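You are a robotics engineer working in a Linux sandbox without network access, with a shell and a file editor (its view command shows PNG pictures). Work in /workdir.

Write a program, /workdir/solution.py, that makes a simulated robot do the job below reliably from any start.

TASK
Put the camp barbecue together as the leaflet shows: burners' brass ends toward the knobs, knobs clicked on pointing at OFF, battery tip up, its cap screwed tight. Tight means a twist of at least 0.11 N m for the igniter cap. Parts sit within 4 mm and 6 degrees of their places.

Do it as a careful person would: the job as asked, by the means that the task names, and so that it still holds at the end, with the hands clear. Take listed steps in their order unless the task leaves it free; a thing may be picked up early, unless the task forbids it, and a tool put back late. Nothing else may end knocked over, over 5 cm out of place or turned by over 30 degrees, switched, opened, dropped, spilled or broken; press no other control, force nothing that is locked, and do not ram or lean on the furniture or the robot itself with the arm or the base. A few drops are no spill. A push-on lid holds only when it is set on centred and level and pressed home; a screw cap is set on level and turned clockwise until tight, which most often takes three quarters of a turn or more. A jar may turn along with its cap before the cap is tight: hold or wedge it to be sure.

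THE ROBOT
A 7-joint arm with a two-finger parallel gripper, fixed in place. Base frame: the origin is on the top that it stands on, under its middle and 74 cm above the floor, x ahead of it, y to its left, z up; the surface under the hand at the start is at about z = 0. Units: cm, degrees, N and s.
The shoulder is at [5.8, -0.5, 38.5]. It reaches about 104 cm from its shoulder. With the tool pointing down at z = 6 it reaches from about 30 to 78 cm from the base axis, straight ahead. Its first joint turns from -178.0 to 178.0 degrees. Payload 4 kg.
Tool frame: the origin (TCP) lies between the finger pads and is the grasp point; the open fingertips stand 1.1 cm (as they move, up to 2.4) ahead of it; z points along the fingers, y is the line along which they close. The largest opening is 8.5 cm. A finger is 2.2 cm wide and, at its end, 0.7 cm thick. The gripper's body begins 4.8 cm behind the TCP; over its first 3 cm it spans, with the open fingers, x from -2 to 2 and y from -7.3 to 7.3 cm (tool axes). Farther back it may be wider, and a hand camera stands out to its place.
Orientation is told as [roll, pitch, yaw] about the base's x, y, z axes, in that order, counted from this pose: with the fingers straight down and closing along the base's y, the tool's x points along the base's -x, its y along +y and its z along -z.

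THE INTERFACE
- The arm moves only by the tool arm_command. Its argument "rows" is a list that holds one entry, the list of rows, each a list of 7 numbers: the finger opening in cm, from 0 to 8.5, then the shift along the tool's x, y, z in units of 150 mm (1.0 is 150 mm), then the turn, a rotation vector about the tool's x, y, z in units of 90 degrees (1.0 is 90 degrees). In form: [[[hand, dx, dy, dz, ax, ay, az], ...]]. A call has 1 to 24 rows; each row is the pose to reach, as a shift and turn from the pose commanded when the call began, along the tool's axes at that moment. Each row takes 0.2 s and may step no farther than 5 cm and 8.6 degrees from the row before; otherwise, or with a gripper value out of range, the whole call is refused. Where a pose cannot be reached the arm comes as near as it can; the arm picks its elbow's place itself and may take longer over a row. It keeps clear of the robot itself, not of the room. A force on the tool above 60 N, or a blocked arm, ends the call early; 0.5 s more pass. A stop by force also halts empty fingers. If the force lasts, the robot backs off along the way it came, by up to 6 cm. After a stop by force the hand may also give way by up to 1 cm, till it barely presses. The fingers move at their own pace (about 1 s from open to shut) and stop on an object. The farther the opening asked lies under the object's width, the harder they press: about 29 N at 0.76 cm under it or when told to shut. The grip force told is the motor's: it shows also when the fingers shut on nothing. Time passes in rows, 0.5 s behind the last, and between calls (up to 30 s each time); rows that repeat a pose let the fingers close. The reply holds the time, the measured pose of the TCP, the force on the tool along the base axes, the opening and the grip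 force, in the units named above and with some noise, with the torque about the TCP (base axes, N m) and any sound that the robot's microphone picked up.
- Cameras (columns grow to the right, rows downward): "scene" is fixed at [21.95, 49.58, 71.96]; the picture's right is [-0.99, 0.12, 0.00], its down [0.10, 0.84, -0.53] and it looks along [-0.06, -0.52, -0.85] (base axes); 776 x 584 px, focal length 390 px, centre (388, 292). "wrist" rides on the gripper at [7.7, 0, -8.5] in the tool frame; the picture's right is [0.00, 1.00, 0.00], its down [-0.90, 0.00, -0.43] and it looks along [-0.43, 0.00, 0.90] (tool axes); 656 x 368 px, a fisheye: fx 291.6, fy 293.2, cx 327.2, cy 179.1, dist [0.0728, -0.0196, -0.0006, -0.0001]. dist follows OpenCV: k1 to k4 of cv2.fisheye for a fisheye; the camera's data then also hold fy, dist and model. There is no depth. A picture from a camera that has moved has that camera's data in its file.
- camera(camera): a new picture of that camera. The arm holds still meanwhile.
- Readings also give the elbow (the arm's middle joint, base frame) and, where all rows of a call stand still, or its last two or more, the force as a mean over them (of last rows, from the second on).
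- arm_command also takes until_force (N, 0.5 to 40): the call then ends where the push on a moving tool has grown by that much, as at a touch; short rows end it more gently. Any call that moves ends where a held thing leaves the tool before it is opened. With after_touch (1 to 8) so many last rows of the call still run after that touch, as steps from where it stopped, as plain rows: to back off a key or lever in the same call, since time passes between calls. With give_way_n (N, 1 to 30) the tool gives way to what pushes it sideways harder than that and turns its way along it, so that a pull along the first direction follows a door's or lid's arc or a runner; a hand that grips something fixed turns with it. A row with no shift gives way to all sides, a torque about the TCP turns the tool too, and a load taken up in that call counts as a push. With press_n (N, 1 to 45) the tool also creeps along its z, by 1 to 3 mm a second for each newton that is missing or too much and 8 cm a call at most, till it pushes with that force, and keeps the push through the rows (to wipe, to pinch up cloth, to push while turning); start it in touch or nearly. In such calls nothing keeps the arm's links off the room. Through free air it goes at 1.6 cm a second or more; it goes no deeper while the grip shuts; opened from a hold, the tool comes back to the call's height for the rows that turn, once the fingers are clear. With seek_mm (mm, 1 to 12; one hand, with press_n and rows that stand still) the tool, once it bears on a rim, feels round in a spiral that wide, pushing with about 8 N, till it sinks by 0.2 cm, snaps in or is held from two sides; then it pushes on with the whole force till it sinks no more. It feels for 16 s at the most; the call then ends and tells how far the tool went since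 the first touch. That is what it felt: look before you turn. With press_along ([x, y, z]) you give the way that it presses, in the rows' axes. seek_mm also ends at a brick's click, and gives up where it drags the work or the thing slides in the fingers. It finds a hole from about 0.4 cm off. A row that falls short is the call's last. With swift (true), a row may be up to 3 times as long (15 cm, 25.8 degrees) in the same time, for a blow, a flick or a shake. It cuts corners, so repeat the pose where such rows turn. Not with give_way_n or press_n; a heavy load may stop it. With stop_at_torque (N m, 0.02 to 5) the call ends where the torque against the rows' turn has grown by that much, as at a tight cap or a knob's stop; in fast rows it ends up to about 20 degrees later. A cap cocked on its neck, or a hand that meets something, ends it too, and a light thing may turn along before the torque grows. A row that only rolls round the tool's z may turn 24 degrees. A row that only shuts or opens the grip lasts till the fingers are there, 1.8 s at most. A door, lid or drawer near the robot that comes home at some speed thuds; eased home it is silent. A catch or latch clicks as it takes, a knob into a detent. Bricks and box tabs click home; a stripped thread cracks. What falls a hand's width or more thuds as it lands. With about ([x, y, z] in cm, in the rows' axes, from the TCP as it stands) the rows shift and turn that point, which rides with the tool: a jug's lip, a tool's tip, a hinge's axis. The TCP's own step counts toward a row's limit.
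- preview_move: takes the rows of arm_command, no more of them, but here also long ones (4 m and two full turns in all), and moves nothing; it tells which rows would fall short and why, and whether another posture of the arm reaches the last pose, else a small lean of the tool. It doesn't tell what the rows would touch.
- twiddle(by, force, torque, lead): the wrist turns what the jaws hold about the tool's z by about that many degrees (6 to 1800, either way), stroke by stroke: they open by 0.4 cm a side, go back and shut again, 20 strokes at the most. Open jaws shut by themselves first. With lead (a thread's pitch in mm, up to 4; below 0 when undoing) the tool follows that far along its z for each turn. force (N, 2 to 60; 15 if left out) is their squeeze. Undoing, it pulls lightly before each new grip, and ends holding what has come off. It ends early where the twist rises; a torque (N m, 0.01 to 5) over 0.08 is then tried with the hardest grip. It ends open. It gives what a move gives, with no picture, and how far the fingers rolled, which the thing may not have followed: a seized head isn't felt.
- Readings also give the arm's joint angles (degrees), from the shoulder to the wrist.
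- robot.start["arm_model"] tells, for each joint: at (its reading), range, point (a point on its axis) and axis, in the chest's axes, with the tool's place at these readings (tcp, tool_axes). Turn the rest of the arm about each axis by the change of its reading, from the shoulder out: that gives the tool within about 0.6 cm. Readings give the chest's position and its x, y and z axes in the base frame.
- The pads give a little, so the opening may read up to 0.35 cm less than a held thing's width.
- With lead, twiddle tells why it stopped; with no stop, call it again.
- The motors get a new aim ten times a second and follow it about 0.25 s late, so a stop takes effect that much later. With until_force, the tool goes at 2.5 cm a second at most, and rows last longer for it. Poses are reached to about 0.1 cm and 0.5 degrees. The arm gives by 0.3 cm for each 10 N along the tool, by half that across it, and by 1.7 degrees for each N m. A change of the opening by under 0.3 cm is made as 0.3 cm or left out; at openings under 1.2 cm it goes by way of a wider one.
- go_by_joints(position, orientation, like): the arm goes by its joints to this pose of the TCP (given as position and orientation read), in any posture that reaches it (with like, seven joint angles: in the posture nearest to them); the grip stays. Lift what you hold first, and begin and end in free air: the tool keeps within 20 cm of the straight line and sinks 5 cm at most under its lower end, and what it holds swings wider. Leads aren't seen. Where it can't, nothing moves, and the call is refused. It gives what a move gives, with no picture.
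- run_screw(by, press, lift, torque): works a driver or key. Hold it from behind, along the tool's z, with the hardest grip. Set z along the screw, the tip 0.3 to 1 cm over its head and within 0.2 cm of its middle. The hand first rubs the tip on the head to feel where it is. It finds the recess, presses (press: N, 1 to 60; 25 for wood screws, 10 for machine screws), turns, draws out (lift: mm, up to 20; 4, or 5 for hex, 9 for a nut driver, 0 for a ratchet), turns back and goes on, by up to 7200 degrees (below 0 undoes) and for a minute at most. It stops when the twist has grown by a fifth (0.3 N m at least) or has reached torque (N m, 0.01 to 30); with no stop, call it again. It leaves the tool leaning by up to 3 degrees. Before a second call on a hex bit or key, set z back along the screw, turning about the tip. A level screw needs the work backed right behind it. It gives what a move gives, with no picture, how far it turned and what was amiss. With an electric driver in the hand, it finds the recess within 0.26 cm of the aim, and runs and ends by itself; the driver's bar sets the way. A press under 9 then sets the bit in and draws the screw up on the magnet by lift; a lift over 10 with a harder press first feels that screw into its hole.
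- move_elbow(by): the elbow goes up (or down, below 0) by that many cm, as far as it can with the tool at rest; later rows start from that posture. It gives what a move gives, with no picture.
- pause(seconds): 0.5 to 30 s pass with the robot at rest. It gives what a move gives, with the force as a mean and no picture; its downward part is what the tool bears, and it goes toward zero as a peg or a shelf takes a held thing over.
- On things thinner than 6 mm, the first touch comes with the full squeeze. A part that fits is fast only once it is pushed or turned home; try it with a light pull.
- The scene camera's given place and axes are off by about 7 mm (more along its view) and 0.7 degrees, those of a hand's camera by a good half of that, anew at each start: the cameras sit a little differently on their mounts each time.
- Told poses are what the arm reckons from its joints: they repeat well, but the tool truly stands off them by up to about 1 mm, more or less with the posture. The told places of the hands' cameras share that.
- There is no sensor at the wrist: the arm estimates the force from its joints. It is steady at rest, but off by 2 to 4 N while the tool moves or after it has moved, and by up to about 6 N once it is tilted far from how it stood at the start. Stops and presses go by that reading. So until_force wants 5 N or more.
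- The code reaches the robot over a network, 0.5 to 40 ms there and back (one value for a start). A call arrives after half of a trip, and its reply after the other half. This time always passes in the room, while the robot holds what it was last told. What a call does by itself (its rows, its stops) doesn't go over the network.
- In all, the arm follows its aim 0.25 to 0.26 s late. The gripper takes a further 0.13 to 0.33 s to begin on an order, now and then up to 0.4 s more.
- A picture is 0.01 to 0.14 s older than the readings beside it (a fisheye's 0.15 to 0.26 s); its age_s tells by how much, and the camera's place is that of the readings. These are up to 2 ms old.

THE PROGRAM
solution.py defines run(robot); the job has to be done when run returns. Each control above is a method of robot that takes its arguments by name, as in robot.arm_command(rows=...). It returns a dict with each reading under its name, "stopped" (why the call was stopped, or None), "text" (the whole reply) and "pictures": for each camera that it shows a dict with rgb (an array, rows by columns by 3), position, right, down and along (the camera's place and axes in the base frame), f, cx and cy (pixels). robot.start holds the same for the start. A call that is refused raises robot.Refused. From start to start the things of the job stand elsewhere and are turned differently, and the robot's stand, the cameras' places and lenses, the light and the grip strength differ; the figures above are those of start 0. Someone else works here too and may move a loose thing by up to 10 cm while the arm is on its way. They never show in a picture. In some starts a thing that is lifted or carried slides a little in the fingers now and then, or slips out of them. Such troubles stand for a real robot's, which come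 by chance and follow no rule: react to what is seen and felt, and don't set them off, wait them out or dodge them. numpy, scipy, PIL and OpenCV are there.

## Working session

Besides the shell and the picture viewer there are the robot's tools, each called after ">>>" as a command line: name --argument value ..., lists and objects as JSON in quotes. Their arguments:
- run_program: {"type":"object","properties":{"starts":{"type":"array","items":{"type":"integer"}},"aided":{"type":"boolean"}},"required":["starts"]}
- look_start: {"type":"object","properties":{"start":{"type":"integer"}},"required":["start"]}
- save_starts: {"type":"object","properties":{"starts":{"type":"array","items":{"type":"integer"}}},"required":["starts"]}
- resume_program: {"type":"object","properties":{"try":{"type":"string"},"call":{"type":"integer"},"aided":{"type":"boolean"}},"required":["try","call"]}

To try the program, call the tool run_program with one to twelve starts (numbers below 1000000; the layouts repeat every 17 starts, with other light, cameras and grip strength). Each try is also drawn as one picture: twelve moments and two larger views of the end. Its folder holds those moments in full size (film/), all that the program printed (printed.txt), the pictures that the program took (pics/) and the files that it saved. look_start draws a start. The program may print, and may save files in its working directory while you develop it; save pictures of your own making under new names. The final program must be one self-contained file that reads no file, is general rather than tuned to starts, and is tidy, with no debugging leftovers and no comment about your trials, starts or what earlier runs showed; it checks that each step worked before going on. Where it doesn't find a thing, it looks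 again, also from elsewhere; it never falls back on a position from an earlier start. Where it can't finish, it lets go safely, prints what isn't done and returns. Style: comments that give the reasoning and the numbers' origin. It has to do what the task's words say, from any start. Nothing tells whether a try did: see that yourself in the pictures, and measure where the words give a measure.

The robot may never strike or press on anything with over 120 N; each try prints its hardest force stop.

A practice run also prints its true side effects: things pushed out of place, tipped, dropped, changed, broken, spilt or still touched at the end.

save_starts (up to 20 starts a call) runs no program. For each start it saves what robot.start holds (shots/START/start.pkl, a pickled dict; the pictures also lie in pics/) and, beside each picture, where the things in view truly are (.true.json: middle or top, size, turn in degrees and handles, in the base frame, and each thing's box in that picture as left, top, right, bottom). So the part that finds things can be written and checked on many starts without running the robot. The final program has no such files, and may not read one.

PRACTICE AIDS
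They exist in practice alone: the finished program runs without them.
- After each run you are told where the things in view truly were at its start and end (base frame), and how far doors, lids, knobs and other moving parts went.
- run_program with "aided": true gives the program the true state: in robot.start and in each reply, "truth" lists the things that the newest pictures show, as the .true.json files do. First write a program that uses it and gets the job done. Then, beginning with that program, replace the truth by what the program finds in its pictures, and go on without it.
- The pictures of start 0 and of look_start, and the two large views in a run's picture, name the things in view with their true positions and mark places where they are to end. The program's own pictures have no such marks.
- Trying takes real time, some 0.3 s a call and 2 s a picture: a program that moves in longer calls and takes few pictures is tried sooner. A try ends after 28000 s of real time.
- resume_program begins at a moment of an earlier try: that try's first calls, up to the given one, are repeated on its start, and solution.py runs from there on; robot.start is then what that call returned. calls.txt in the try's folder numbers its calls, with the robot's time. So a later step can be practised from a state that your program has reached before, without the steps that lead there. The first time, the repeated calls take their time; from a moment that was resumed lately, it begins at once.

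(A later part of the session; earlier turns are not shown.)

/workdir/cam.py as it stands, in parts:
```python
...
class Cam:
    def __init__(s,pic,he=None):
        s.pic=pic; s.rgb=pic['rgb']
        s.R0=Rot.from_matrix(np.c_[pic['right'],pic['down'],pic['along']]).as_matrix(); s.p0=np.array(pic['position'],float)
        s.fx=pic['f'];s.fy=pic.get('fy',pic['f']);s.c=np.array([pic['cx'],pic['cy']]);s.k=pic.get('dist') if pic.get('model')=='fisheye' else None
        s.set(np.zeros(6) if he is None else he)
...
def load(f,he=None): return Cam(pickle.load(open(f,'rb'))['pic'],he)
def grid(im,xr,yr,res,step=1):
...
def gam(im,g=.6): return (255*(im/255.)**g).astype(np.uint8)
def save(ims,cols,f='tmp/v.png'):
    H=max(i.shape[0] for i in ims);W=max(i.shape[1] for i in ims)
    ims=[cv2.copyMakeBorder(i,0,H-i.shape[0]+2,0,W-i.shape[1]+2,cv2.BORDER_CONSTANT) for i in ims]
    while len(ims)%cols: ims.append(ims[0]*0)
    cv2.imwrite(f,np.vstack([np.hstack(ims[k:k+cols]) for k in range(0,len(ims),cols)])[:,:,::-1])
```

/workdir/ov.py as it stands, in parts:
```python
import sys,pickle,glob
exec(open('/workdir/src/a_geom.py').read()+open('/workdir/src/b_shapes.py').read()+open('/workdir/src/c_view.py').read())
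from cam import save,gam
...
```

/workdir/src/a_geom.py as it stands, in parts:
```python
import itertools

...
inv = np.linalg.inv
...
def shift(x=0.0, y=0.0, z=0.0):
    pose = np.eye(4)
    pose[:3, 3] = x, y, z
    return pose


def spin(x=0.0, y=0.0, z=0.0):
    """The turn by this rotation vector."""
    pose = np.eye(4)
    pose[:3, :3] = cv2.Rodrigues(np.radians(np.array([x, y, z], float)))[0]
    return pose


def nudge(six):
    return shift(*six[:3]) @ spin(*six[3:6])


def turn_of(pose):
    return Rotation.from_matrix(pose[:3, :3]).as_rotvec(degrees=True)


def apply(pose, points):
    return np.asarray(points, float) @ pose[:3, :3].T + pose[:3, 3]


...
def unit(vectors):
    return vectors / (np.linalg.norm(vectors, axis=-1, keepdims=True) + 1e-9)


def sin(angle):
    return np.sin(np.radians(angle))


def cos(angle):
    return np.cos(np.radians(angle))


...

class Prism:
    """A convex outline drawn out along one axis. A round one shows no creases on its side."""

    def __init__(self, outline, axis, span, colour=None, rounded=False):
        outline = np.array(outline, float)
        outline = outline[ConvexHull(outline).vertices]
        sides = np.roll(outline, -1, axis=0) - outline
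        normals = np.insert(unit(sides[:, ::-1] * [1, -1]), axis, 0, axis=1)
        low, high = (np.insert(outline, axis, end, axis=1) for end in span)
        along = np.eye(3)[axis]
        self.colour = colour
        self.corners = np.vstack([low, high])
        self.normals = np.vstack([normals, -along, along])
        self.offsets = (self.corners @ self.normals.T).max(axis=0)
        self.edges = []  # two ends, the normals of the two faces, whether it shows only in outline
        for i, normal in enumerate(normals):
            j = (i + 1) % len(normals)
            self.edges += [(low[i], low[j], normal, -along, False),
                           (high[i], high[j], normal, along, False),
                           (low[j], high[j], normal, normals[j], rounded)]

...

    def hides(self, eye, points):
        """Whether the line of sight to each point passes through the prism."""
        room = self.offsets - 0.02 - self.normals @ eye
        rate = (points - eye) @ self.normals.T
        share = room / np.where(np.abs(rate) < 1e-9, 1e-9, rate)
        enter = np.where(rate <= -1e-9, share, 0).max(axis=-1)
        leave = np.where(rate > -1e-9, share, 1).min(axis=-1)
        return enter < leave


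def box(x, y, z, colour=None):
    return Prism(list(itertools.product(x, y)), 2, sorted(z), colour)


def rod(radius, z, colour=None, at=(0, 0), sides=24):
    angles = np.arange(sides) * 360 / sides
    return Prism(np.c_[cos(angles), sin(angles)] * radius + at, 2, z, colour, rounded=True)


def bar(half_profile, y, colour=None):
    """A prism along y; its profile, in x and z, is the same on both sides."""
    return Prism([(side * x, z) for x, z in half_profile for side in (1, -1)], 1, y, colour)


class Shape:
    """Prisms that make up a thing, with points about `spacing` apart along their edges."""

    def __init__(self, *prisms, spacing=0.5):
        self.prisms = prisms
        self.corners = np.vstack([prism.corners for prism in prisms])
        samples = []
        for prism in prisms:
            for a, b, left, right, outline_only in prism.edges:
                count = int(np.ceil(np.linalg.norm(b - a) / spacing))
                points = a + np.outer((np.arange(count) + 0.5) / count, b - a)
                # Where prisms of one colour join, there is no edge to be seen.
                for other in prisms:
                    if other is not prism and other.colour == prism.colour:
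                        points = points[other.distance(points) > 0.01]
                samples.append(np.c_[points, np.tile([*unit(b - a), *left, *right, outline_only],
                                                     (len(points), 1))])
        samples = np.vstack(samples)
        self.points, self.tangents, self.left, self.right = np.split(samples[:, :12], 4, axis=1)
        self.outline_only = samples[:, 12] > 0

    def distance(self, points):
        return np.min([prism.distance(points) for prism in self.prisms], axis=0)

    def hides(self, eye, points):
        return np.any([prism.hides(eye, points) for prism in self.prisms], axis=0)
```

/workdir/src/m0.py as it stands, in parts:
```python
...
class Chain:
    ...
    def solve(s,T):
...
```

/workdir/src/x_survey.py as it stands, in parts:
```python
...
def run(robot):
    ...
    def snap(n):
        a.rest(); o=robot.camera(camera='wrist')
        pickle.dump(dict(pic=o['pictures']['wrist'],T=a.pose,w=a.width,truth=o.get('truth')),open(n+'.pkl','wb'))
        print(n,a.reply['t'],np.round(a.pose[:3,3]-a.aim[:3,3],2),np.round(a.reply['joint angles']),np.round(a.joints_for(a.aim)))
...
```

View /workdir/tmp/v.png

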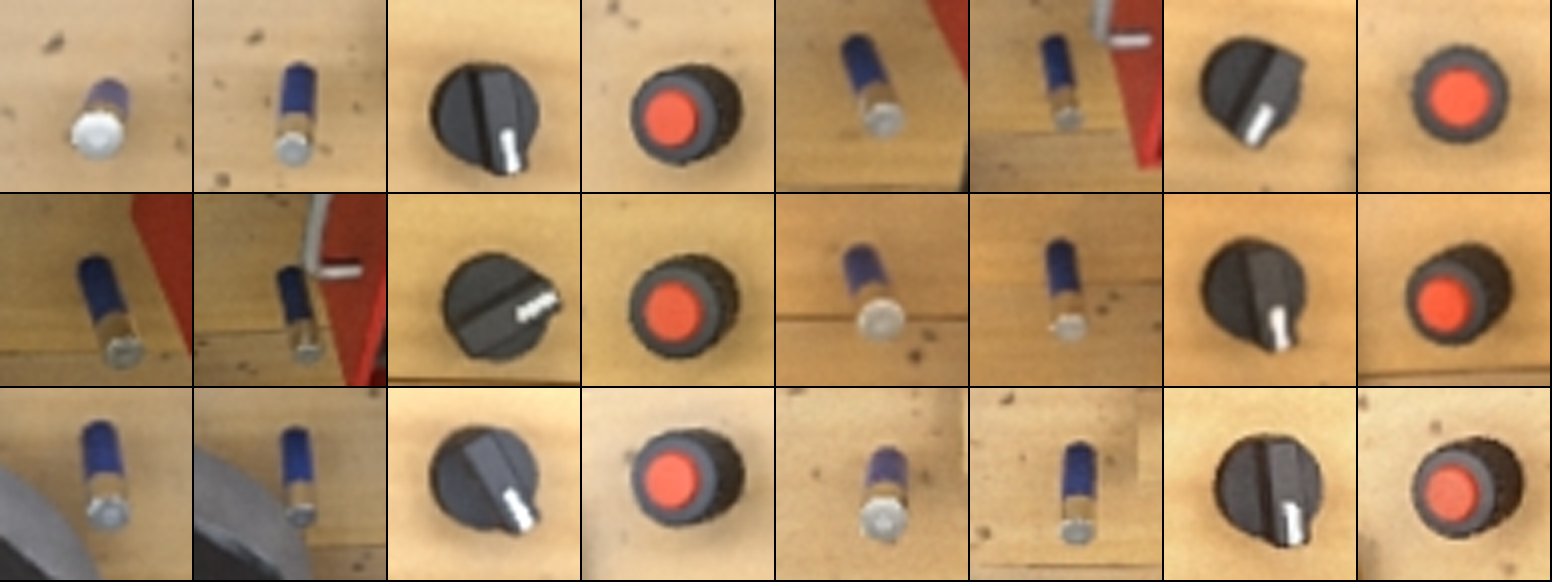

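```bash
cd /workdir; python - <<'E'
s=open('src/a_geom.py').read()
i=s.index('class Shape:')
s=s[:i]+'''class Shape:
    """Prisms that make up a thing, with points about `spacing` apart along their edges."""

    def __init__(self, *prisms, spacing=0.5):
        self.prisms = prisms
        samples = []
        for prism in prisms:
            colour = COLOURS.index(prism.colour) if prism.colour else -1
            for a, b, left, right, rounded in prism.edges:
                count = int(np.ceil(np.linalg.norm(b - a) / spacing))
                points = a + np.outer((np.arange(count) + 0.5) / count, b - a)
                for other in prisms:  # where prisms of one colour join, there is no edge
                    if other is not prism and other.colour == prism.colour:
                        points = points[other.distance(points) > 0.01]
                facts = [*unit(b - a), *left, *right, rounded, colour]
                samples.append(np.c_[points, np.tile(facts, (len(points), 1))])
        samples = np.vstack(samples)
        self.points, self.tangents, self.left, self.right = np.split(samples[:, :12], 4, axis=1)
        self.rounded, self.colours = samples[:, 12] > 0, samples[:, 13].astype(int)
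        self.radius = np.linalg.norm(self.points, axis=1).max()

    def distance(self, points):
        return np.min([prism.distance(points) for prism in self.prisms], axis=0)

    def hides(self, eye, points, margin):
        return np.any([prism.hides(eye, points, margin) for prism in self.prisms], axis=0)

    def edges_seen_from(self, eye):
        """The numbers of the edge points that show from there."""
        left = np.sum((eye - self.points) * self.left, axis=1) > 0
        right = np.sum((eye - self.points) * self.right, axis=1) > 0
        facing = np.flatnonzero(np.where(self.rounded, left ^ right, left | right) & (self.colours >= 0))
        return facing[~self.hides(eye, self.points[facing], -0.02)]


'''
s=s.replace('''    def hides(self, eye, points):
        """Whether the line of sight to each point passes through the prism."""
        room = self.offsets - 0.02 - self.normals @ eye''','''    def hides(self, eye, points, margin):
        """Whether the line of sight to each point passes within `margin` of the prism."""
        room = self.offsets + margin - self.normals @ eye''')
s=s.replace('''        self.corners = np.vstack([low, high])
''','').replace('(self.corners @ self.normals.T)','(np.vstack([low, high]) @ self.normals.T)')
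s=s.replace("# two ends, the normals of the two faces, whether it shows only in outline","# two ends, the normals of the two faces, whether it is rounded off")
s=s.replace('''class Prism:''','''COLOURS = ["wood", "red", "white", "dark", "brass", "blue"]


class Prism:''')
open('src/a_geom.py','w').write(s)
E
cat > src/b_shapes.py <<'E'
TUBE_PROFILE = [(0.65, 0), (1.1, 0.45), (1.1, 1.15), (0.65, 1.6)]
TUBE = Shape(bar(TUBE_PROFILE, (-5.3, 7.3), "white"), bar(TUBE_PROFILE, (-7.3, -5.3), "brass"))
GUARD = Shape(*(Prism([(s * x, z) for x, z in sheet], 1, (-8.1, 8.1), "dark") for s in (1, -1)
                for sheet in ([(2.2, 0), (2.2, 0.9), (2.05, 0.9), (2.05, 0)],
                              [(2.2, 0.9), (0, 2.1), (0, 1.93), (2.2, 0.73)])))
GRIDDLE = Shape(box((-4.4, 4.4), (-8.8, 8.8), (0, 0.4), "dark"),
                *(box((s * 4.05, s * 4.4), (-8.8, 8.8), (0, 2.2), "dark") for s in (1, -1)),
                *(box((-4.4, 4.4), (s * 8.45, s * 8.8), (0, 1.2), "dark") for s in (1, -1)))
GRATE = Shape(*(box((x - 0.27, x + 0.27), (-8.8, 8.8), (0, 1.1), "dark")
                for x in np.linspace(-4.1, 4.1, 5)),
              *(box((-4.4, 4.4), (s * 8.2, s * 8.8), (0, 1.1), "dark") for s in (1, -1)))
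BATTERY = Shape(rod(0.7, (0, 3.2), "blue"), rod(0.7, (3.2, 4.83)), rod(0.7, (4.83, 4.85), "white"),
                rod(0.27, (4.85, 5)))
CAP = Shape(rod(1.5, (0, 2.6), "dark"), rod(0.85, (2.6, 3), "red"))
KNOB = Shape(rod(1.7, (0, 1.2), "dark"), box((-0.6, 0.6), (-1.6, 1.6), (1.2, 2.68), "dark"),
             box((-0.18, 0.18), (0.25, 1.55), (2.68, 2.7), "white"), spacing=0.25)
STEMS = [(x, -13.1) for x in (-10.5, -4.0, 2.5)]
WELL = (10.4, -13.1)
BARBECUE = Shape(
    box((-14, 14), (-16.8, -9.5), (0, 9.8)),
    *(box((-14, 14), (s * 9.0, s * 9.5), (0, 10.4)) for s in (1, -1)),
    *(box((s * 13.55, s * 14), (-9.5, 9.5), (0, 10.4)) for s in (1, -1)),
    *(rod(0.28, (9.8, 10.9), at=at, sides=4) for at in STEMS),
    rod(1.0, (9.8, 10.4), at=WELL, sides=8),
    *(box((s * 14, s * 16.85), (-4.9, 4.9), (8, 9)) for s in (1, -1)), spacing=1)
TOP = Shape(
    box((-14, 14), (-16.8, -9.5), (9.79, 9.8), "red"),
    *(box((-14, 14), (s * 9.0, s * 9.5), (10.39, 10.4), "red") for s in (1, -1)),
    *(box((s * 13.55, s * 14), (-9.5, 9.5), (10.39, 10.4), "red") for s in (1, -1)),
    *(rod(0.9, (9.8, 9.86), "white", at) for at in STEMS),
    rod(1.0, (9.8, 10.4), "dark", WELL))
WIDEST = 8.5


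def fingertip(width):
    return 1.1 - 4.4 + np.sqrt(5.75 ** 2 - (width / 2 - 0.57) ** 2)


@functools.lru_cache(None)
def hand(width):
    inner, tip = width / 2, fingertip(width)
    swing = np.degrees(np.arccos((inner - 0.57) / 5.75)) - 56.7
    y, z = 3.06 + 3.17 * cos(swing), -8.35 + 3.17 * sin(swing)
    finger = [(inner, tip), (inner + 0.7, tip), (inner + 1.15, tip - 1.2),
              (inner + 1.15, tip - 4), (inner, tip - 4)]
    links = [(inner + 0.1, tip - 3.9), (inner + 1.2, tip - 3.9), (inner + 3.2, tip - 4.7),
             (y + 0.7, z), (y + 0.3, z - 0.8), (0.7, -8.5)]
    return Shape(*(Prism([(s * a, b) for a, b in outline], 0, (-half, half))
                   for s in (1, -1) for outline, half in ((finger, 1.1), (links, 2.0))),
                 box((-2.0, 2.0), (-3.8, 3.8), (-8, -6.3)), rod(3.8, (-14, -7.5), sides=8), spacing=1)


E
sed -i 's/^import itertools/import functools\nimport itertools/' src/a_geom.py
cat > src/c_view.py <<'E'
# ----------------------------------------------------------------------------------------------
# Seeing.
# ----------------------------------------------------------------------------------------------

MOUNT = shift(7.7, 0, -8.5) @ spin(y=-25.5) @ spin(z=90)  # the hand camera as told, in the tool frame


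def ramp(value, low, high):
    return np.clip((value - low) / (high - low), 0, 1)


def sample(image, pixels):
    pixels = pixels.astype(np.float32)
    return cv2.remap(image, pixels[..., 0], pixels[..., 1], cv2.INTER_LINEAR)


class View:
    """A picture, the camera's pose, and how much each pixel looks like each of the COLOURS."""

    def __init__(self, picture, pose, blinds=()):
        self.picture, self.pose, self.blinds = picture, pose, list(blinds)
        self.shade = np.log(cv2.GaussianBlur(picture["rgb"].astype(np.float32), (0, 0), 0.6) + 8)
        # Colours are judged against the table top, which takes out the light and the colour cast.
        red, green, blue = np.moveaxis(self.shade, -1, 0)
        table = (np.abs(red - green - 0.28) < 0.17) & (np.abs(green - blue - 0.55) < 0.35) & (green > 4.2)
        table = np.median(self.shade[table], axis=0) if table.mean() > 0.01 else (5.3, 5.1, 4.75)
        red, green, blue = np.moveaxis(self.shade - np.float32(table), -1, 0)
        redder, yellower = red - green, green - blue
        is_red, is_brass = ramp(redder, 0.15, 0.4), ramp(yellower - redder, 0.12, 0.35)
        is_grey = ramp(-redder - yellower, 0.15, 0.4) * (1 - is_red)
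        self.colours = [(1 - is_grey) * (1 - is_red) * (1 - is_brass) * ramp(redder, -0.18, -0.1),
                        is_red, is_grey * ramp(green, -0.45, -0.1), is_grey * ramp(-green, 0.1, 0.4),
                        is_brass, ramp(-yellower, 0.44, 0.58)]

    def project(self, points):
        picture = self.picture
        x, y, z = np.moveaxis(apply(inv(self.pose), points), -1, 0)
        if picture.get("model") == "fisheye":
            radius = np.hypot(x, y) + 1e-9
            angle = np.arctan2(radius, z)
            scale = angle * np.polyval([*picture["dist"][::-1], 1], np.minimum(angle, 1.3) ** 2) / radius
        else:
            scale = 1 / np.maximum(z, 1e-3)
        return np.stack([x * scale * picture["f"] + picture["cx"],
                         y * scale * picture.get("fy", picture["f"]) + picture["cy"]], axis=-1)

    def framed(self, pixels):
        """Whether pixels lie in the picture and clear of a fisheye's black corners."""
        size = np.array(self.shade.shape[1::-1])
        inside = np.all((pixels > 3) & (pixels < size - 4), axis=-1)
        return inside & (np.linalg.norm(pixels - size / 2, axis=-1) < size[0] / 2 - 8)

    def shows(self, points):
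        seen = self.framed(self.project(points))
        for shape, pose in self.blinds:
            seen &= ~shape.hides(apply(inv(pose), self.pose[:3, 3]), apply(inv(pose), points), 0.2)
        return seen

    @functools.cached_property
    def unblinded(self):
        """Like `shows`, but as a mask over the picture: coarser, and quicker for many points."""
        mask = np.float32(self.framed(np.moveaxis(np.indices(self.shade.shape[:2])[::-1], 0, -1)))
        for shape, pose in self.blinds:
            for prism in shape.prisms:
                pixels = self.project(apply(pose, shape.points[prism.distance(shape.points) < 0.01]))
                cv2.fillConvexPoly(mask, cv2.convexHull(np.int32(pixels)), 0)
        return cv2.erode(mask, np.ones((5, 5), np.uint8))

    def match(self, shape, pose, reach):
        """Looks across the shape's edges, `reach` pixels each way, for the edges in the picture.

        Gives the points, their outward normals in the picture, the matches and their worth."""
        seen = shape.edges_seen_from(apply(inv(pose), self.pose[:3, 3]))
        seen = seen[self.shows(apply(pose, shape.points[seen]))]
        points = shape.points[seen]
        if not len(seen):
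            return points, np.zeros((0, 2)), np.zeros((0, 2)), np.zeros(0)
        pixels, along, outward = (self.project(apply(pose, points + 0.02 * way)) for way in (
            0, shape.tangents[seen], shape.left[seen] + shape.right[seen]))
        normals = unit((along - pixels)[:, ::-1] * [1, -1])
        normals *= np.where(np.sum(normals * (outward - pixels), axis=1) < 0, -1, 1)[:, None]
        steps = np.arange(-reach - 2, reach + 2.1, 0.5)
        across = pixels[:, None] + steps[:, None] * normals[:, None]
        shade = sample(self.shade, across)
        slope = np.linalg.norm(shade[:, 2:] - shade[:, :-2], axis=-1)[:, 2:-2]
        own = np.array([sample(colour, across) for colour in self.colours])[
            shape.colours[seen], np.arange(len(seen))]
        # An edge counts most where the shape's own colour ends at it.
        fitting = 0.15 + 0.85 * np.clip(own[:, :-8] - own[:, 8:], 0, 1)
        before, here, after = slope[:, :-2], slope[:, 1:-1], slope[:, 2:]
        worth = (here >= before) * (here > after) * ramp(here, 0.03, 0.15) * fitting
        worth *= self.framed(across[:, 4:-4])
        best = np.arange(len(seen)), np.argmax(worth * np.exp(-(steps[4:-4] / reach) ** 2), axis=1)
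        peak = (after - before)[best] / (4 * here - 2 * before - 2 * after + 1e-6)[best]
        offset = steps[4:-4][best[1]] + 0.5 * np.clip(peak, -0.5, 0.5)
        return points, normals, pixels + offset[:, None] * normals, worth[best]


def fit(shape, views, place, spread, reaches=(8, 5, 3, 2)):
    """The numbers that make `place(numbers, view)` put the shape's edges on those in the views.

    `spread` tells how far from zero each number is likely to be. Also gives the share of the
    edges that was met."""
    numbers = np.zeros(len(spread))
    for reach in reaches:
        matches = [view.match(shape, place(numbers, view), reach) for view in views]
        worth = np.concatenate([match[3] for match in matches])

        def misses(trial):
            return np.concatenate([
                np.sum((view.project(apply(place(trial, view), points)) - found) * normals, axis=1)
                for view, (points, normals, found, _) in zip(views, matches)])

        miss = misses(numbers)
        slopes = np.transpose([misses(numbers + 0.01 * way) - miss for way in np.eye(len(spread))]) / 0.01
        step, stiffness = np.zeros(len(spread)), 1 / np.square(spread)
        for scale in np.geomspace(reach, reach / 4, 6):
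            weighted = slopes.T * worth / (1 + ((miss + slopes @ step) / scale) ** 2) ** 2
            step = -np.linalg.solve(weighted @ slopes + np.diag(stiffness),
                                    weighted @ miss + stiffness * numbers)
        numbers = numbers + step
    return numbers, np.sum(worth * (np.abs(misses(numbers)) < 1.2)) / max(len(worth), 20)


def patch(colour, z, xs, ys):
    return colour, z, np.array(list(itertools.product(xs, ys)), float)


def ring(colour, z, radius):
    return colour, z, radius * np.c_[cos(np.arange(12) * 30), sin(np.arange(12) * 30)]


class Chart:
    """What several views show on level planes over a rectangle, which is centred on `frame`."""

    def __init__(self, views, frame, half_size, cell):
        self.views, self.frame, self.cell, self.layers = views, frame, cell, {}
        self.grid = np.stack(np.meshgrid(*(np.arange(-half, half, cell) for half in half_size), [0.0]),
                             axis=-1)[:, :, 0]

    def layer(self, z):
        if z not in self.layers:
            points = apply(self.frame @ shift(z=z), self.grid)
            weights, sums = 0.02, 0.02 * 0.2  # what no view shows looks a little like anything
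            for view in self.views:
                pixels = view.project(points)
                nearness = (60 / np.linalg.norm(points - view.pose[:3, 3], axis=-1)) ** 4
                weight = np.float32(nearness) * sample(view.unblinded, pixels)
                sums = sums + weight * np.array([sample(colour, pixels) for colour in view.colours])
                weights = weights + weight
            self.layers[z] = dict(zip(COLOURS, sums / weights))
        return self.layers[z]

    def search(self, probes, yaws, spacing, least):
        """Poses, best first and `spacing` apart, at which all probes meet their colours."""
        size = int(max(np.linalg.norm(points, axis=1).max() for _, _, points in probes) / self.cell) + 2
        scores = np.ones((len(yaws), *self.grid.shape[:2]), np.float32)
        for score, yaw in zip(scores, yaws):
            for colour, z, points in probes:
                kernel = np.zeros((2 * size + 1, 2 * size + 1), np.float32)
                x, y = np.rint(points @ spin(z=yaw)[:2, :2].T / self.cell).astype(int).T + size
                np.add.at(kernel, (y, x), 1 / len(points))
                score *= cv2.filter2D(self.layer(z)[colour], -1, kernel, borderType=cv2.BORDER_CONSTANT)
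        best, found = np.maximum(scores.max(axis=0), 0) ** (1 / len(probes)), []
        while best.max() > least and len(found) < 8:
            y, x = np.unravel_index(best.argmax(), best.shape)
            yaw = yaws[scores[:, y, x].argmax()]
            found.append((self.frame @ shift(*self.grid[y, x]) @ spin(z=yaw), best[y, x]))
            best[np.linalg.norm(self.grid - self.grid[y, x], axis=-1) < spacing] = 0
        return found


E
cat > dev.py <<'E'
import sys,pickle,glob,time
exec(''.join(open(f'/workdir/src/{n}.py').read() for n in ('a_geom','b_shapes','c_view')))
from cam import save,gam
np.set_printoptions(precision=2,suppress=True,linewidth=170)
def lv(f,mount=MOUNT):
    d=pickle.load(open(f,'rb')); T=d.get('T')
    if T is None: T=np.eye(4); T[:3,:3]=d['R']; T[:3,3]=d['p']
    w=d.get('w',8.5)
    v=View(d['pic'],T@mount,[(hand(round(w,1)),T)]); v.T=T; v.w=w; v.truth=d.get('truth'); return v
def tp(t): return shift(*t['centre'][:2])@spin(z=t['yaw'])
def xyz(P): return np.r_[P[:3,3],turn_of(P)]
def draw(v,items,box=None,k=3,g=.8,reach=2):
    M=[(P,)+v.match(sh,P,reach) for sh,P in items]
    pts=np.vstack([v.project(apply(m[0],m[1])) for m in M]); W=np.concatenate([m[4] for m in M])
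    if box is None:
        lo=np.clip(pts.min(0)-12,0,None).astype(int); hi=np.minimum(pts.max(0)+12,[656,368]).astype(int)
    else: lo,hi=np.array(box[:2]),np.array(box[2:])
    im=cv2.resize(gam(v.picture['rgb'][lo[1]:hi[1],lo[0]:hi[0]],g),None,fx=k,fy=k,interpolation=cv2.INTER_CUBIC)
    for p,w in zip(pts,W):
        q=(p-lo+.5)*k-.5; cv2.circle(im,(int(round(q[0])),int(round(q[1]))),1,(0,255,0) if w>.4 else (0,200,255) if w>.08 else (255,0,255),-1)
    return im
def startviews(s):
    out=[]
    for n,p in s['pictures'].items():
        C=np.eye(4); C[:3]=np.c_[p['right'],p['down'],p['along'],p['position']]
        out.append(View(p,C,[(hand(8.5),C@inv(MOUNT))] if n=='wrist' else []))
    return out
L=np.linspace
BBQ=[patch("red",9.8,L(-12.5,12.5,11),(-15.5,-13,-10.7)),patch("dark",9.8,L(-8,8,5),L(-5,5,4)),
     ("red",10.4,np.array([(x,y) for x in (-13.7,13.7) for y in L(-9,9,7)]+[(x,9.2) for x in L(-12,12,9)])),]
E
cat > /tmp/t.py <<'E'
from dev import *
for i in range(17):
    s=pickle.load(open(f'shots/{i}/start.pkl','rb')); t0=time.time()
    import json
    t=[t for t in json.load(open(glob.glob(f'shots/{i}/pics/*scene*.true.json')[0]))['things'] if t['name']=='camp barbecue']
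    t=t or [t for t in json.load(open(glob.glob(f'shots/{i}/pics/*wrist*.true.json')[0]))['things'] if t['name']=='camp barbecue']
    B=tp(t[0])@shift(0,3.6)
    V=startviews(s); o=[]
    for vs in (V,V[:1]):
        f=Chart(vs,shift(45,0),(55,70),1.0).search(BBQ,np.arange(0,360,6),15,.2)
        o+=[xyz(inv(B)@f[0][0])[[0,1,5]],[round(float(x[1]),2) for x in f[:2]]] if f else [None]
    print(i,*o,round(time.time()-t0,1))
E
cp /tmp/t.py t.py; python t.py
```

```text
0 [ 0.61 -0.92 -4.  ] [0.83, 0.32] [ 2.72 -1.67  2.  ] [0.88, 0.32] 0.6
1 [-2.39  0.17 -0.  ] [0.54, 0.27] [ 5.41 -0.13 -0.  ] [0.82, 0.36] 0.5
2 [ 1.15 -0.16 -1.  ] [0.88, 0.38] [ 3.3 -0.8 -1. ] [0.82, 0.31] 0.5
3 [-0.49  1.28  3.  ] [0.77, 0.39] [ 0.92 -1.55  3.  ] [0.9, 0.32] 0.5
4 [ 3.04 -0.84  3.  ] [0.83, 0.33] [ 0.92 -1.55  3.  ] [0.69, 0.39] 0.5
5 [ 1.06  0.38 -2.  ] [0.86, 0.37] [ 2.48  0.4  -2.  ] [0.83, 0.37] 0.5
6 [ 0.77  0.6  -7.  ] [0.81, 0.33] [ 2.24 -0.76 -1.  ] [0.86, 0.31] 0.5
7 [ 2.05  0.18 -4.  ] [0.9, 0.33] [ 4.15 -0.56 -4.  ] [0.79, 0.3] 0.5
8 [ 0.32 -0.62 -1.  ] [0.84, 0.33] [ 1.73 -0.57 -1.  ] [0.86, 0.36] 0.5
9 [0.46 1.34 1.  ] [0.8, 0.35] [ 3.18 -1.59  1.  ] [0.82, 0.33] 0.6
10 [ 3.04 -1.51 -1.  ] [0.65, 0.36] [ 3.04 -1.51 -1.  ] [0.8, 0.34] 0.5
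11 [ 1.63 -0.14 -3.  ] [0.84, 0.37] [ 0.92  1.99 -3.  ] [0.86, 0.35] 0.5
12 [ 2.2  -1.41  1.  ] [0.94, 0.31] [ 2.93 -0.73  1.  ] [0.87, 0.43] 0.5
13 [-0.07  0.22 -2.  ] [0.65, 0.31] [ 4.18  0.29 -2.  ] [0.84, 0.31] 0.5
14 [-0.64 -0.28 -3.  ] [0.89, 0.35] [ 0.78 -1.69 -3.  ] [0.87, 0.38] 0.6
15 [  1.89  -0.66 -10.  ] [0.79, 0.37] [ 2.58 -1.38  2.  ] [0.88, 0.37] 0.5
16 [ 0.81 -0.39 -1.  ] [0.8, 0.37] [ 3.68 -1.7  -1.  ] [0.88, 0.31] 0.5
```

```bash
cd /workdir; cat > t.py <<'E'
from dev import *
out={};ims=[]
for d in sorted(glob.glob('runs/019_*')):
    V=[lv(f'{d}/s{i}.pkl') for i in (0,1,2,3,5,6,7)]; t0=time.time()
    Bt=tp([t for t in V[0].truth if t['name']=='camp barbecue'][0])@shift(0,3.6)
    f=Chart(V[:4],Bt@shift(3,2)@spin(z=5),(26,26),.5).search(BBQ,np.arange(-16,17,2),15,.2); B0=f[0][0]
    place=lambda n,v: v.pose@inv(nudge(n[3:]))@inv(v.pose)@B0@shift(n[0],n[1])@spin(z=n[2])
    n,q=fit(TOP,V,place,[2,2,3,1,1,1,2,2,2],(16,12,8,5,3,2,2))
    B=B0@shift(n[0],n[1])@spin(z=n[2])
    print(d,xyz(inv(Bt)@B0)[[0,1,5]],round(f[0][1],2),'->',xyz(inv(Bt)@B)[[0,1,5]],n[3:],round(q,2),round(time.time()-t0,1))
    out[d]=(B,MOUNT@nudge(n[3:]))
    if d[-2:] in('t5','14'):
        for v in V[:4]: v.pose=v.pose@nudge(n[3:]); ims.append(draw(v,[(TOP,B)],(90,0,570,340),1.3))
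pickle.dump(out,open('tmp/cal.pkl','wb')); save(ims[:4]+ims[6:],3)
E
python t.py
```

```text
runs/019_start0 [ 0.23 -0.75 -1.  ] 0.85 -> [ 0.01 -0.13 -0.21] [ 0.04 -0.47 -0.08  0.13 -0.2  -0.28] 0.41 0.6
runs/019_start12 [ 0.23 -0.75 -1.  ] 0.74 -> [ 0.02  0.01 -0.34] [ 0.03  0.3  -0.68 -0.36 -0.03 -0.26] 0.37 0.6
runs/019_start14 [ 0.14  0.24 -3.  ] 0.88 -> [-0.03  0.01 -0.52] [-0.14 -0.61  0.7   0.1  -0.05 -0.07] 0.4 0.6
runs/019_start3 [ 0.23 -0.75  1.  ] 0.87 -> [ 0.02 -0.14  0.04] [-0.03 -0.22 -0.2  -0.34  0.14  0.08] 0.4 0.6
runs/019_start5 [ 0.19 -0.25 -1.  ] 0.79 -> [ 0.04 -0.05 -0.16] [-0.02  0.28 -0.1  -0.22 -0.29 -0.07] 0.39 0.6
runs/019_start8 [0.1  0.74 1.  ] 0.76 -> [-0.02  0.03 -0.1 ] [-0.11 -0.07  0.17  0.02 -0.28 -0.31] 0.38 0.6
```

View /workdir/tmp/v.png

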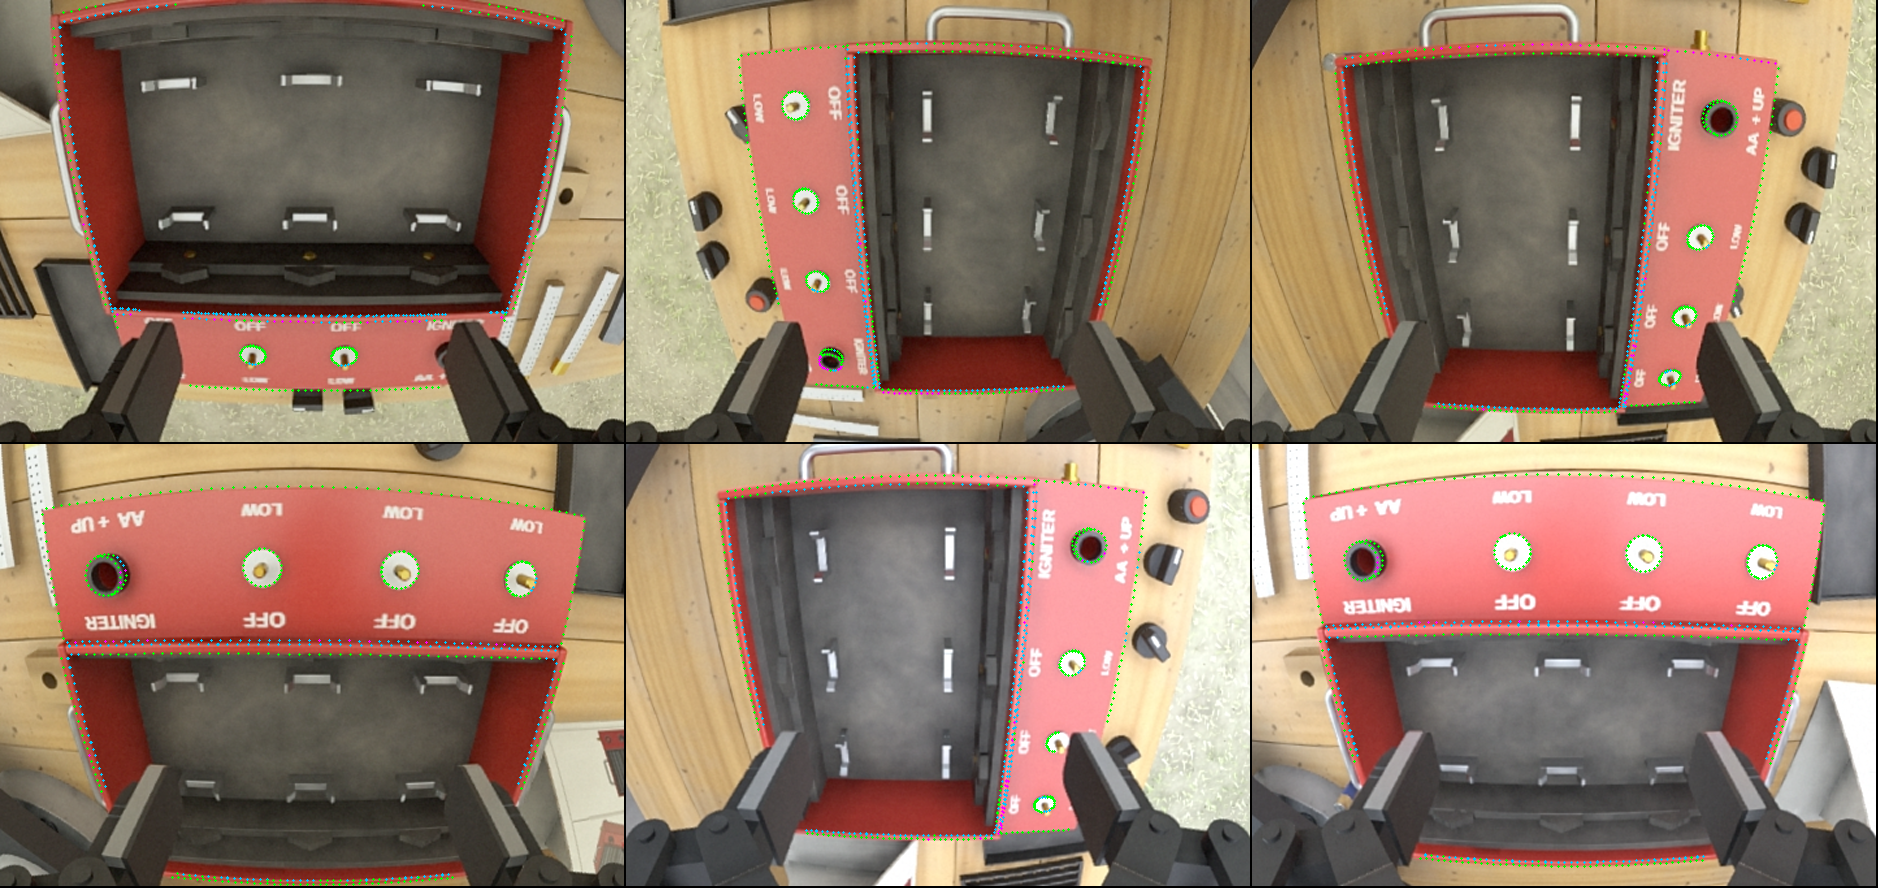

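```bash
cd /workdir; cat > tune.py <<'E'
from dev import *
from scipy.spatial import cKDTree
def tune(make,dims,insts,reaches=(4,3,2,2),fixed=()):
    """insts: list of (views, place, spread, numbers)"""
    names=list(dims); d=np.array([dims[k] for k in names],float)+1.3e-3; nd=len(d)
    for reach in reaches:
        sh=make(**dict(zip(names,d))); G=[]
        for k in range(nd):
            e=d.copy(); e[k]+=1e-5; s2=make(**dict(zip(names,e))); G.append((s2.points-sh.points)/1e-5 if s2.points.shape==sh.points.shape else 0*sh.points)
        G=np.array(G); tree=cKDTree(np.c_[sh.points]); H=np.eye(nd)*np.array([1e9 if n in fixed else 25 for n in names]); g=np.zeros(nd); keep=[]; rs=[]
        for I in insts:
            V,place,spread,n=I; M=[v.match(sh,place(n,v),reach) for v in V]; w=np.concatenate([m[3] for m in M])
            idx=[tree.query(m[0])[1] if len(m[0]) else np.zeros(0,int) for m in M]
            def ms(n,k=None): return np.concatenate([np.sum((v.project(apply(place(n,v),m[0]+(0 if k is None else .01*G[k][i])))-m[2])*m[1],axis=1) for v,m,i in zip(V,M,idx)])
            r=ms(n); A=np.transpose([ms(n+.01*e)-r for e in np.eye(len(n))])/.01; D=np.transpose([ms(n,k)-r for k in range(nd)])/.01
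            W=w/(1+(r/(reach/2))**2)**2; S=np.diag(1/np.square(spread))
            AA=(A.T*W)@A+S; AD=(A.T*W)@D; Ar=(A.T*W)@r+S@n
            H+=(D.T*W)@D-AD.T@np.linalg.solve(AA,AD); g+=(D.T*W)@r-AD.T@np.linalg.solve(AA,Ar); keep.append((AA,AD,Ar)); rs.append(np.sqrt((W*r*r).sum()/(W.sum()+1e-9)))
        dd=-np.linalg.solve(H,g); d+=dd
        for I,(AA,AD,Ar) in zip(insts,keep): I[3]=I[3]-np.linalg.solve(AA,Ar+AD@dd)
    print(' '.join(f'{k}={x:.2f}({s*2:.2f})' for k,x,s in zip(names,d,np.sqrt(np.diag(inv(H))))),'rms',np.round(np.mean(rs),2))
    return dict(zip(names,d))
E
cat > t.py <<'E'
from tune import *
cal=pickle.load(open('tmp/cal.pkl','rb'))
def make(px,py,pz,wx,wy,ix,iy,rz,dr,dz,dy,d0,d1,d2,cx,cy,cr,cz):
    return Shape(box((-px,px),(py,-wy-.3),(pz-.01,pz),"red"),
    *(box((-wx,wx),(s*iy,s*wy),(rz-.01,rz),"red") for s in (1,-1)),
    *(box((s*ix,s*wx),(-wy,wy),(rz-.01,rz),"red") for s in (1,-1)),
    *(rod(dr,(pz,dz),"white",(x,dy)) for x in (d0,d1,d2)),rod(cr,(pz,cz),"dark",(cx,cy)))
I=[]
for d,(B0,M) in cal.items():
    V=[lv(f'{d}/s{i}.pkl',M) for i in (0,1,2,3,5,6,7,9)]
    I.append([V,(lambda B0:lambda n,v: v.pose@inv(nudge(n[3:]))@inv(v.pose)@B0@shift(n[0],n[1])@spin(z=n[2]))(B0),np.array([2,2,3,1,1,1,2,2,2]),np.zeros(9)])
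dims=dict(px=14,py=-16.8,pz=9.7,wx=14,wy=9.5,ix=13.55,iy=9,rz=10.4,dr=.9,dz=9.86,dy=-13.1,d0=-10.5,d1=-4,d2=2.5,cx=10.4,cy=-13.1,cr=1,cz=10.4)
for fx in ((),('rz',)):
  tune(make,dims,I,(3,3,2,2,2,2),fx)
  for i in I: print(i[3])
E
python t.py
```

```text
px=14.14(0.01) py=-16.77(0.01) pz=9.33(0.10) wx=14.18(0.01) wy=9.57(0.01) ix=13.57(0.01) iy=8.97(0.01) rz=9.96(0.10) dr=0.93(0.00) dz=9.45(0.10) dy=-13.08(0.00) d0=-10.51(0.01) d1=-4.01(0.01) d2=2.50(0.01) cx=10.27(0.02) cy=-12.83(0.15) cr=0.87(0.15) cz=9.96(0.10) rms 0.41
[ 0.01 -0.03  0.03  0.03 -0.16  0.31  0.04 -0.07 -0.02]
[ 0.02 -0.05 -0.11 -0.   -0.2   0.34  0.04 -0.    0.01]
[ 0.01 -0.03 -0.02  0.01 -0.16  0.31  0.05  0.01  0.02]
[ 0.01 -0.03 -0.02  0.   -0.17  0.31  0.04 -0.01  0.03]
[ 0.01 -0.02 -0.02  0.01 -0.17  0.29  0.07  0.    0.01]
[ 0.02 -0.02 -0.05  0.   -0.17  0.32  0.02 -0.01  0.04]
px=14.11(0.01) py=-16.84(0.01) pz=9.64(0.01) wx=14.08(0.01) wy=9.43(0.01) ix=13.55(0.01) iy=9.12(0.01) rz=10.40(0.00) dr=0.93(0.00) dz=9.72(0.01) dy=-13.15(0.01) d0=-10.50(0.01) d1=-4.00(0.00) d2=2.52(0.01) cx=10.40(0.02) cy=-13.12(0.00) cr=0.99(0.01) cz=10.21(0.03) rms 0.47
[-0.01  0.03  0.02  0.02 -0.06  0.06  0.04 -0.04 -0.01]
[-0.01  0.02 -0.09 -0.01 -0.09  0.09  0.02  0.01  0.03]
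[ 0.03  0.03 -0.13  0.02 -0.07  0.06  0.03 -0.04  0.06]
[-0.01  0.03  0.01  0.02 -0.05  0.06  0.07 -0.04  0.02]
[-0.    0.04 -0.06  0.02 -0.06  0.03  0.03 -0.02  0.03]
[ 0.    0.03 -0.06  0.04 -0.08  0.05  0.   -0.07  0.03]
```

```bash
cd /workdir; cat > t.py <<'E'
from dev import *
cal=pickle.load(open('tmp/cal.pkl','rb'))
ims=[]
d='runs/019_start0'; B,M=cal[d]
for i,p in ((3,(14,-9.5,10.4)),(3,(10.4,-13,10)),(2,(14,-9.5,10.4)),(1,(-14,9.5,10.4)),(0,(14,9.5,10.4)),(7,(14,-9.5,10.4)),(6,(-14,-9.5,10.4)),(9,(14,9.5,10.4))):
    v=lv(f'{d}/s{i}.pkl',M); u=v.project(apply(B,p)).astype(int); u=np.clip(u,34,[620,330])
    ims.append(cv2.resize(v.picture['rgb'][u[1]-34:u[1]+34,u[0]-34:u[0]+34],None,fx=6,fy=6,interpolation=cv2.INTER_CUBIC))
save(ims,4)
E
python t.py
```

```text
(no output)
```

View /workdir/tmp/v.png

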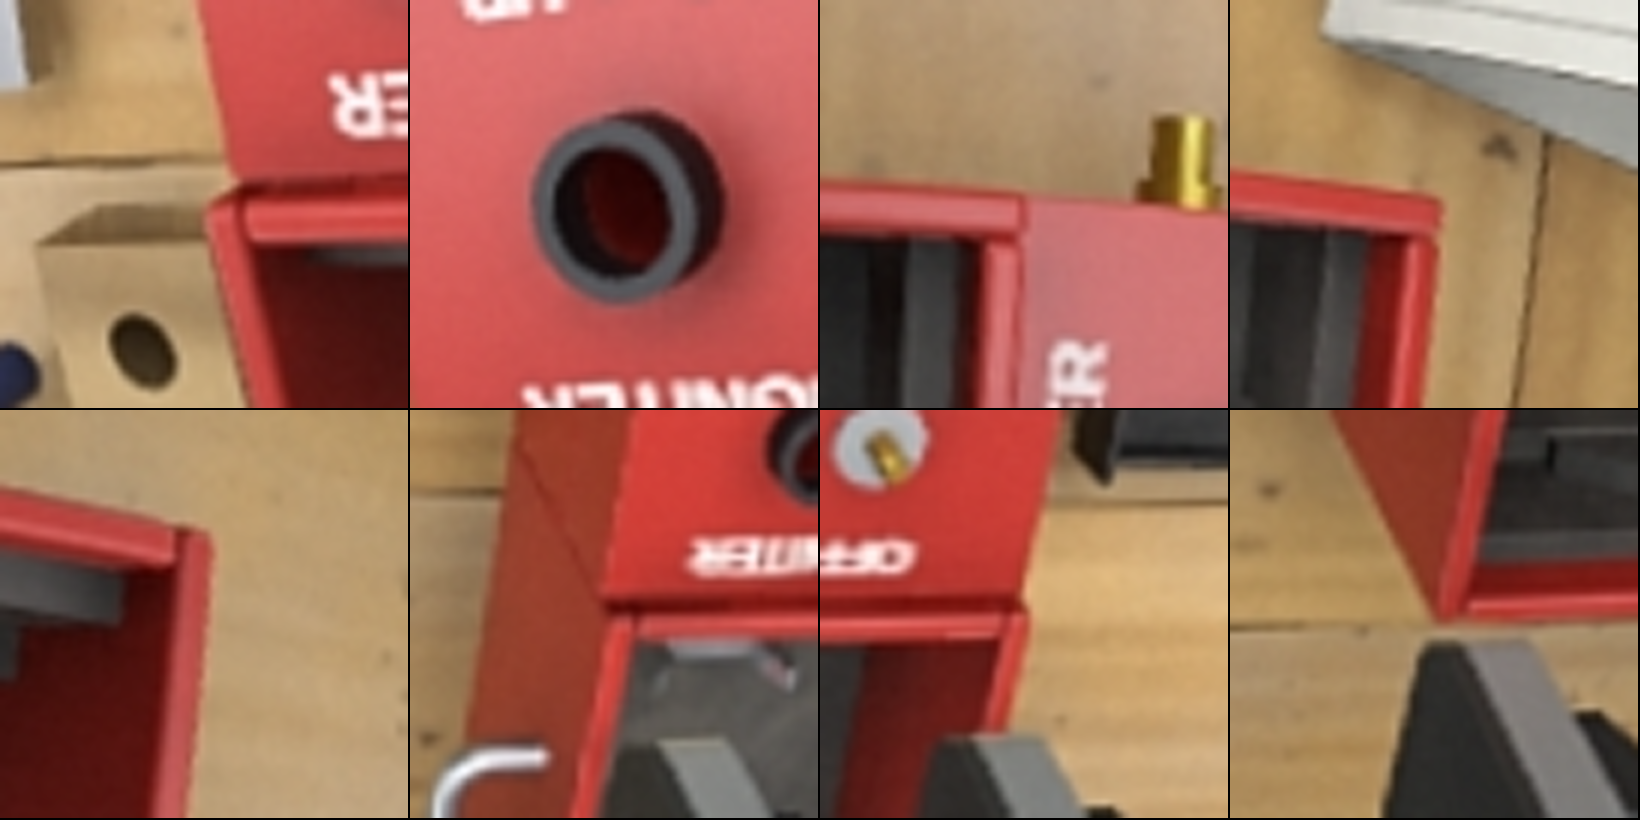

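```bash
cd /workdir; python - <<'E'
s=open('tune.py').read()
s=s.replace("from scipy.spatial import cKDTree","""from scipy.spatial import cKDTree
import dev,scipy.spatial,types
def _H(p):
    v=scipy.spatial.ConvexHull(p).vertices; return types.SimpleNamespace(vertices=np.roll(v,-v.argmin()))
dev.ConvexHull=_H""")
open('tune.py','w').write(s)
E
cat > t.py <<'E'
from tune import *
cal=pickle.load(open('tmp/cal.pkl','rb'))
def wall(a,b,top,r,s):
    return [(s*(c+k*r*sin(t)),top-r+r*cos(t)) for c,k in ((a+r,-1),(b-r,1)) for t in (10,35,60,90)]
def make(px,py,pz,wx,wy,ix,iy,rz,r,dr,dz,dy,d0,d1,d2,cx,cy,cr,cz):
    return Shape(box((-px,px),(py,-wy+.1),(pz-.01,pz),"red"),
    *(Prism(wall(iy,wy,rz,r,s),0,(-ix,ix),"red",True) for s in (1,-1)),
    *(Prism(wall(ix,wx,rz,r,s),1,(-wy,wy),"red",True) for s in (1,-1)),
    *(rod(dr,(pz,dz),"white",(x,dy)) for x in (d0,d1,d2)),rod(cr,(pz,cz),"dark",(cx,cy)))
I=[]
for d,(B0,M) in cal.items():
    V=[lv(f'{d}/s{i}.pkl',M) for i in (0,1,2,3,5,6,7,9)]
    I.append([V,(lambda B0:lambda n,v: v.pose@inv(nudge(n[3:]))@inv(v.pose)@B0@shift(n[0],n[1])@spin(z=n[2]))(B0),np.array([2,2,3,1,1,1,2,2,2]),np.zeros(9)])
dims=dict(px=14.14,py=-16.8,pz=9.7,wx=14.15,wy=9.6,ix=13.55,iy=9,rz=10.4,r=.2,dr=.92,dz=9.8,dy=-13.1,d0=-10.5,d1=-4,d2=2.5,cx=10.4,cy=-13.1,cr=1,cz=10.4)
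for fx in (('dz','r'),('r',),('dz',)):
  tune(make,dims,I,(3,3,2,2,2,2),fx)
  for i in I[:3]: print(i[3])
E
python t.py
```

```text
px=14.13(0.01) py=-16.72(0.01) pz=9.64(0.02) wx=14.16(0.01) wy=9.59(0.01) ix=13.58(0.01) iy=8.90(0.01) rz=10.41(0.01) r=0.20(0.00) dr=0.93(0.00) dz=9.80(0.00) dy=-13.04(0.01) d0=-10.50(0.01) d1=-4.00(0.01) d2=2.50(0.01) cx=10.30(0.01) cy=-13.03(0.01) cr=1.05(0.01) cz=10.28(0.03) rms 0.4
[ 0.02 -0.03  0.01  0.02  0.02  0.05  0.06 -0.05 -0.01]
[ 0.02 -0.08 -0.09  0.   -0.03  0.08  0.05 -0.01  0.01]
[ 0.01 -0.05 -0.01  0.01  0.    0.05  0.05 -0.01  0.05]
px=14.14(0.01) py=-16.72(0.01) pz=9.38(0.10) wx=14.16(0.01) wy=9.59(0.01) ix=13.59(0.01) iy=8.91(0.01) rz=10.16(0.10) r=0.20(0.00) dr=0.93(0.00) dz=9.53(0.10) dy=-13.04(0.01) d0=-10.50(0.01) d1=-4.00(0.01) d2=2.50(0.01) cx=10.30(0.01) cy=-13.03(0.01) cr=1.04(0.01) cz=10.01(0.10) rms 0.4
[ 0.02 -0.03  0.01  0.03 -0.1   0.29  0.04 -0.07 -0.03]
[ 0.02 -0.08 -0.09 -0.   -0.16  0.31  0.04 -0.01  0.01]
[ 0.01 -0.05  0.01  0.   -0.12  0.28  0.04  0.    0.02]
px=14.13(0.01) py=-16.73(0.01) pz=9.70(0.02) wx=14.17(0.01) wy=9.58(0.01) ix=13.57(0.01) iy=8.94(0.01) rz=10.29(0.03) r=-0.01(0.03) dr=0.93(0.00) dz=9.80(0.00) dy=-13.05(0.01) d0=-10.51(0.01) d1=-4.01(0.01) d2=2.49(0.01) cx=10.39(0.02) cy=-13.05(0.02) cr=0.98(0.01) cz=10.26(0.03) rms 0.4
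[ 0.02 -0.04  0.01  0.02  0.    0.03  0.04 -0.05 -0.01]
[ 0.02 -0.08 -0.09 -0.01 -0.07  0.05 -0.    0.01  0.01]
[ 0.02 -0.05 -0.03  0.   -0.02  0.04  0.01  0.01  0.06]
```

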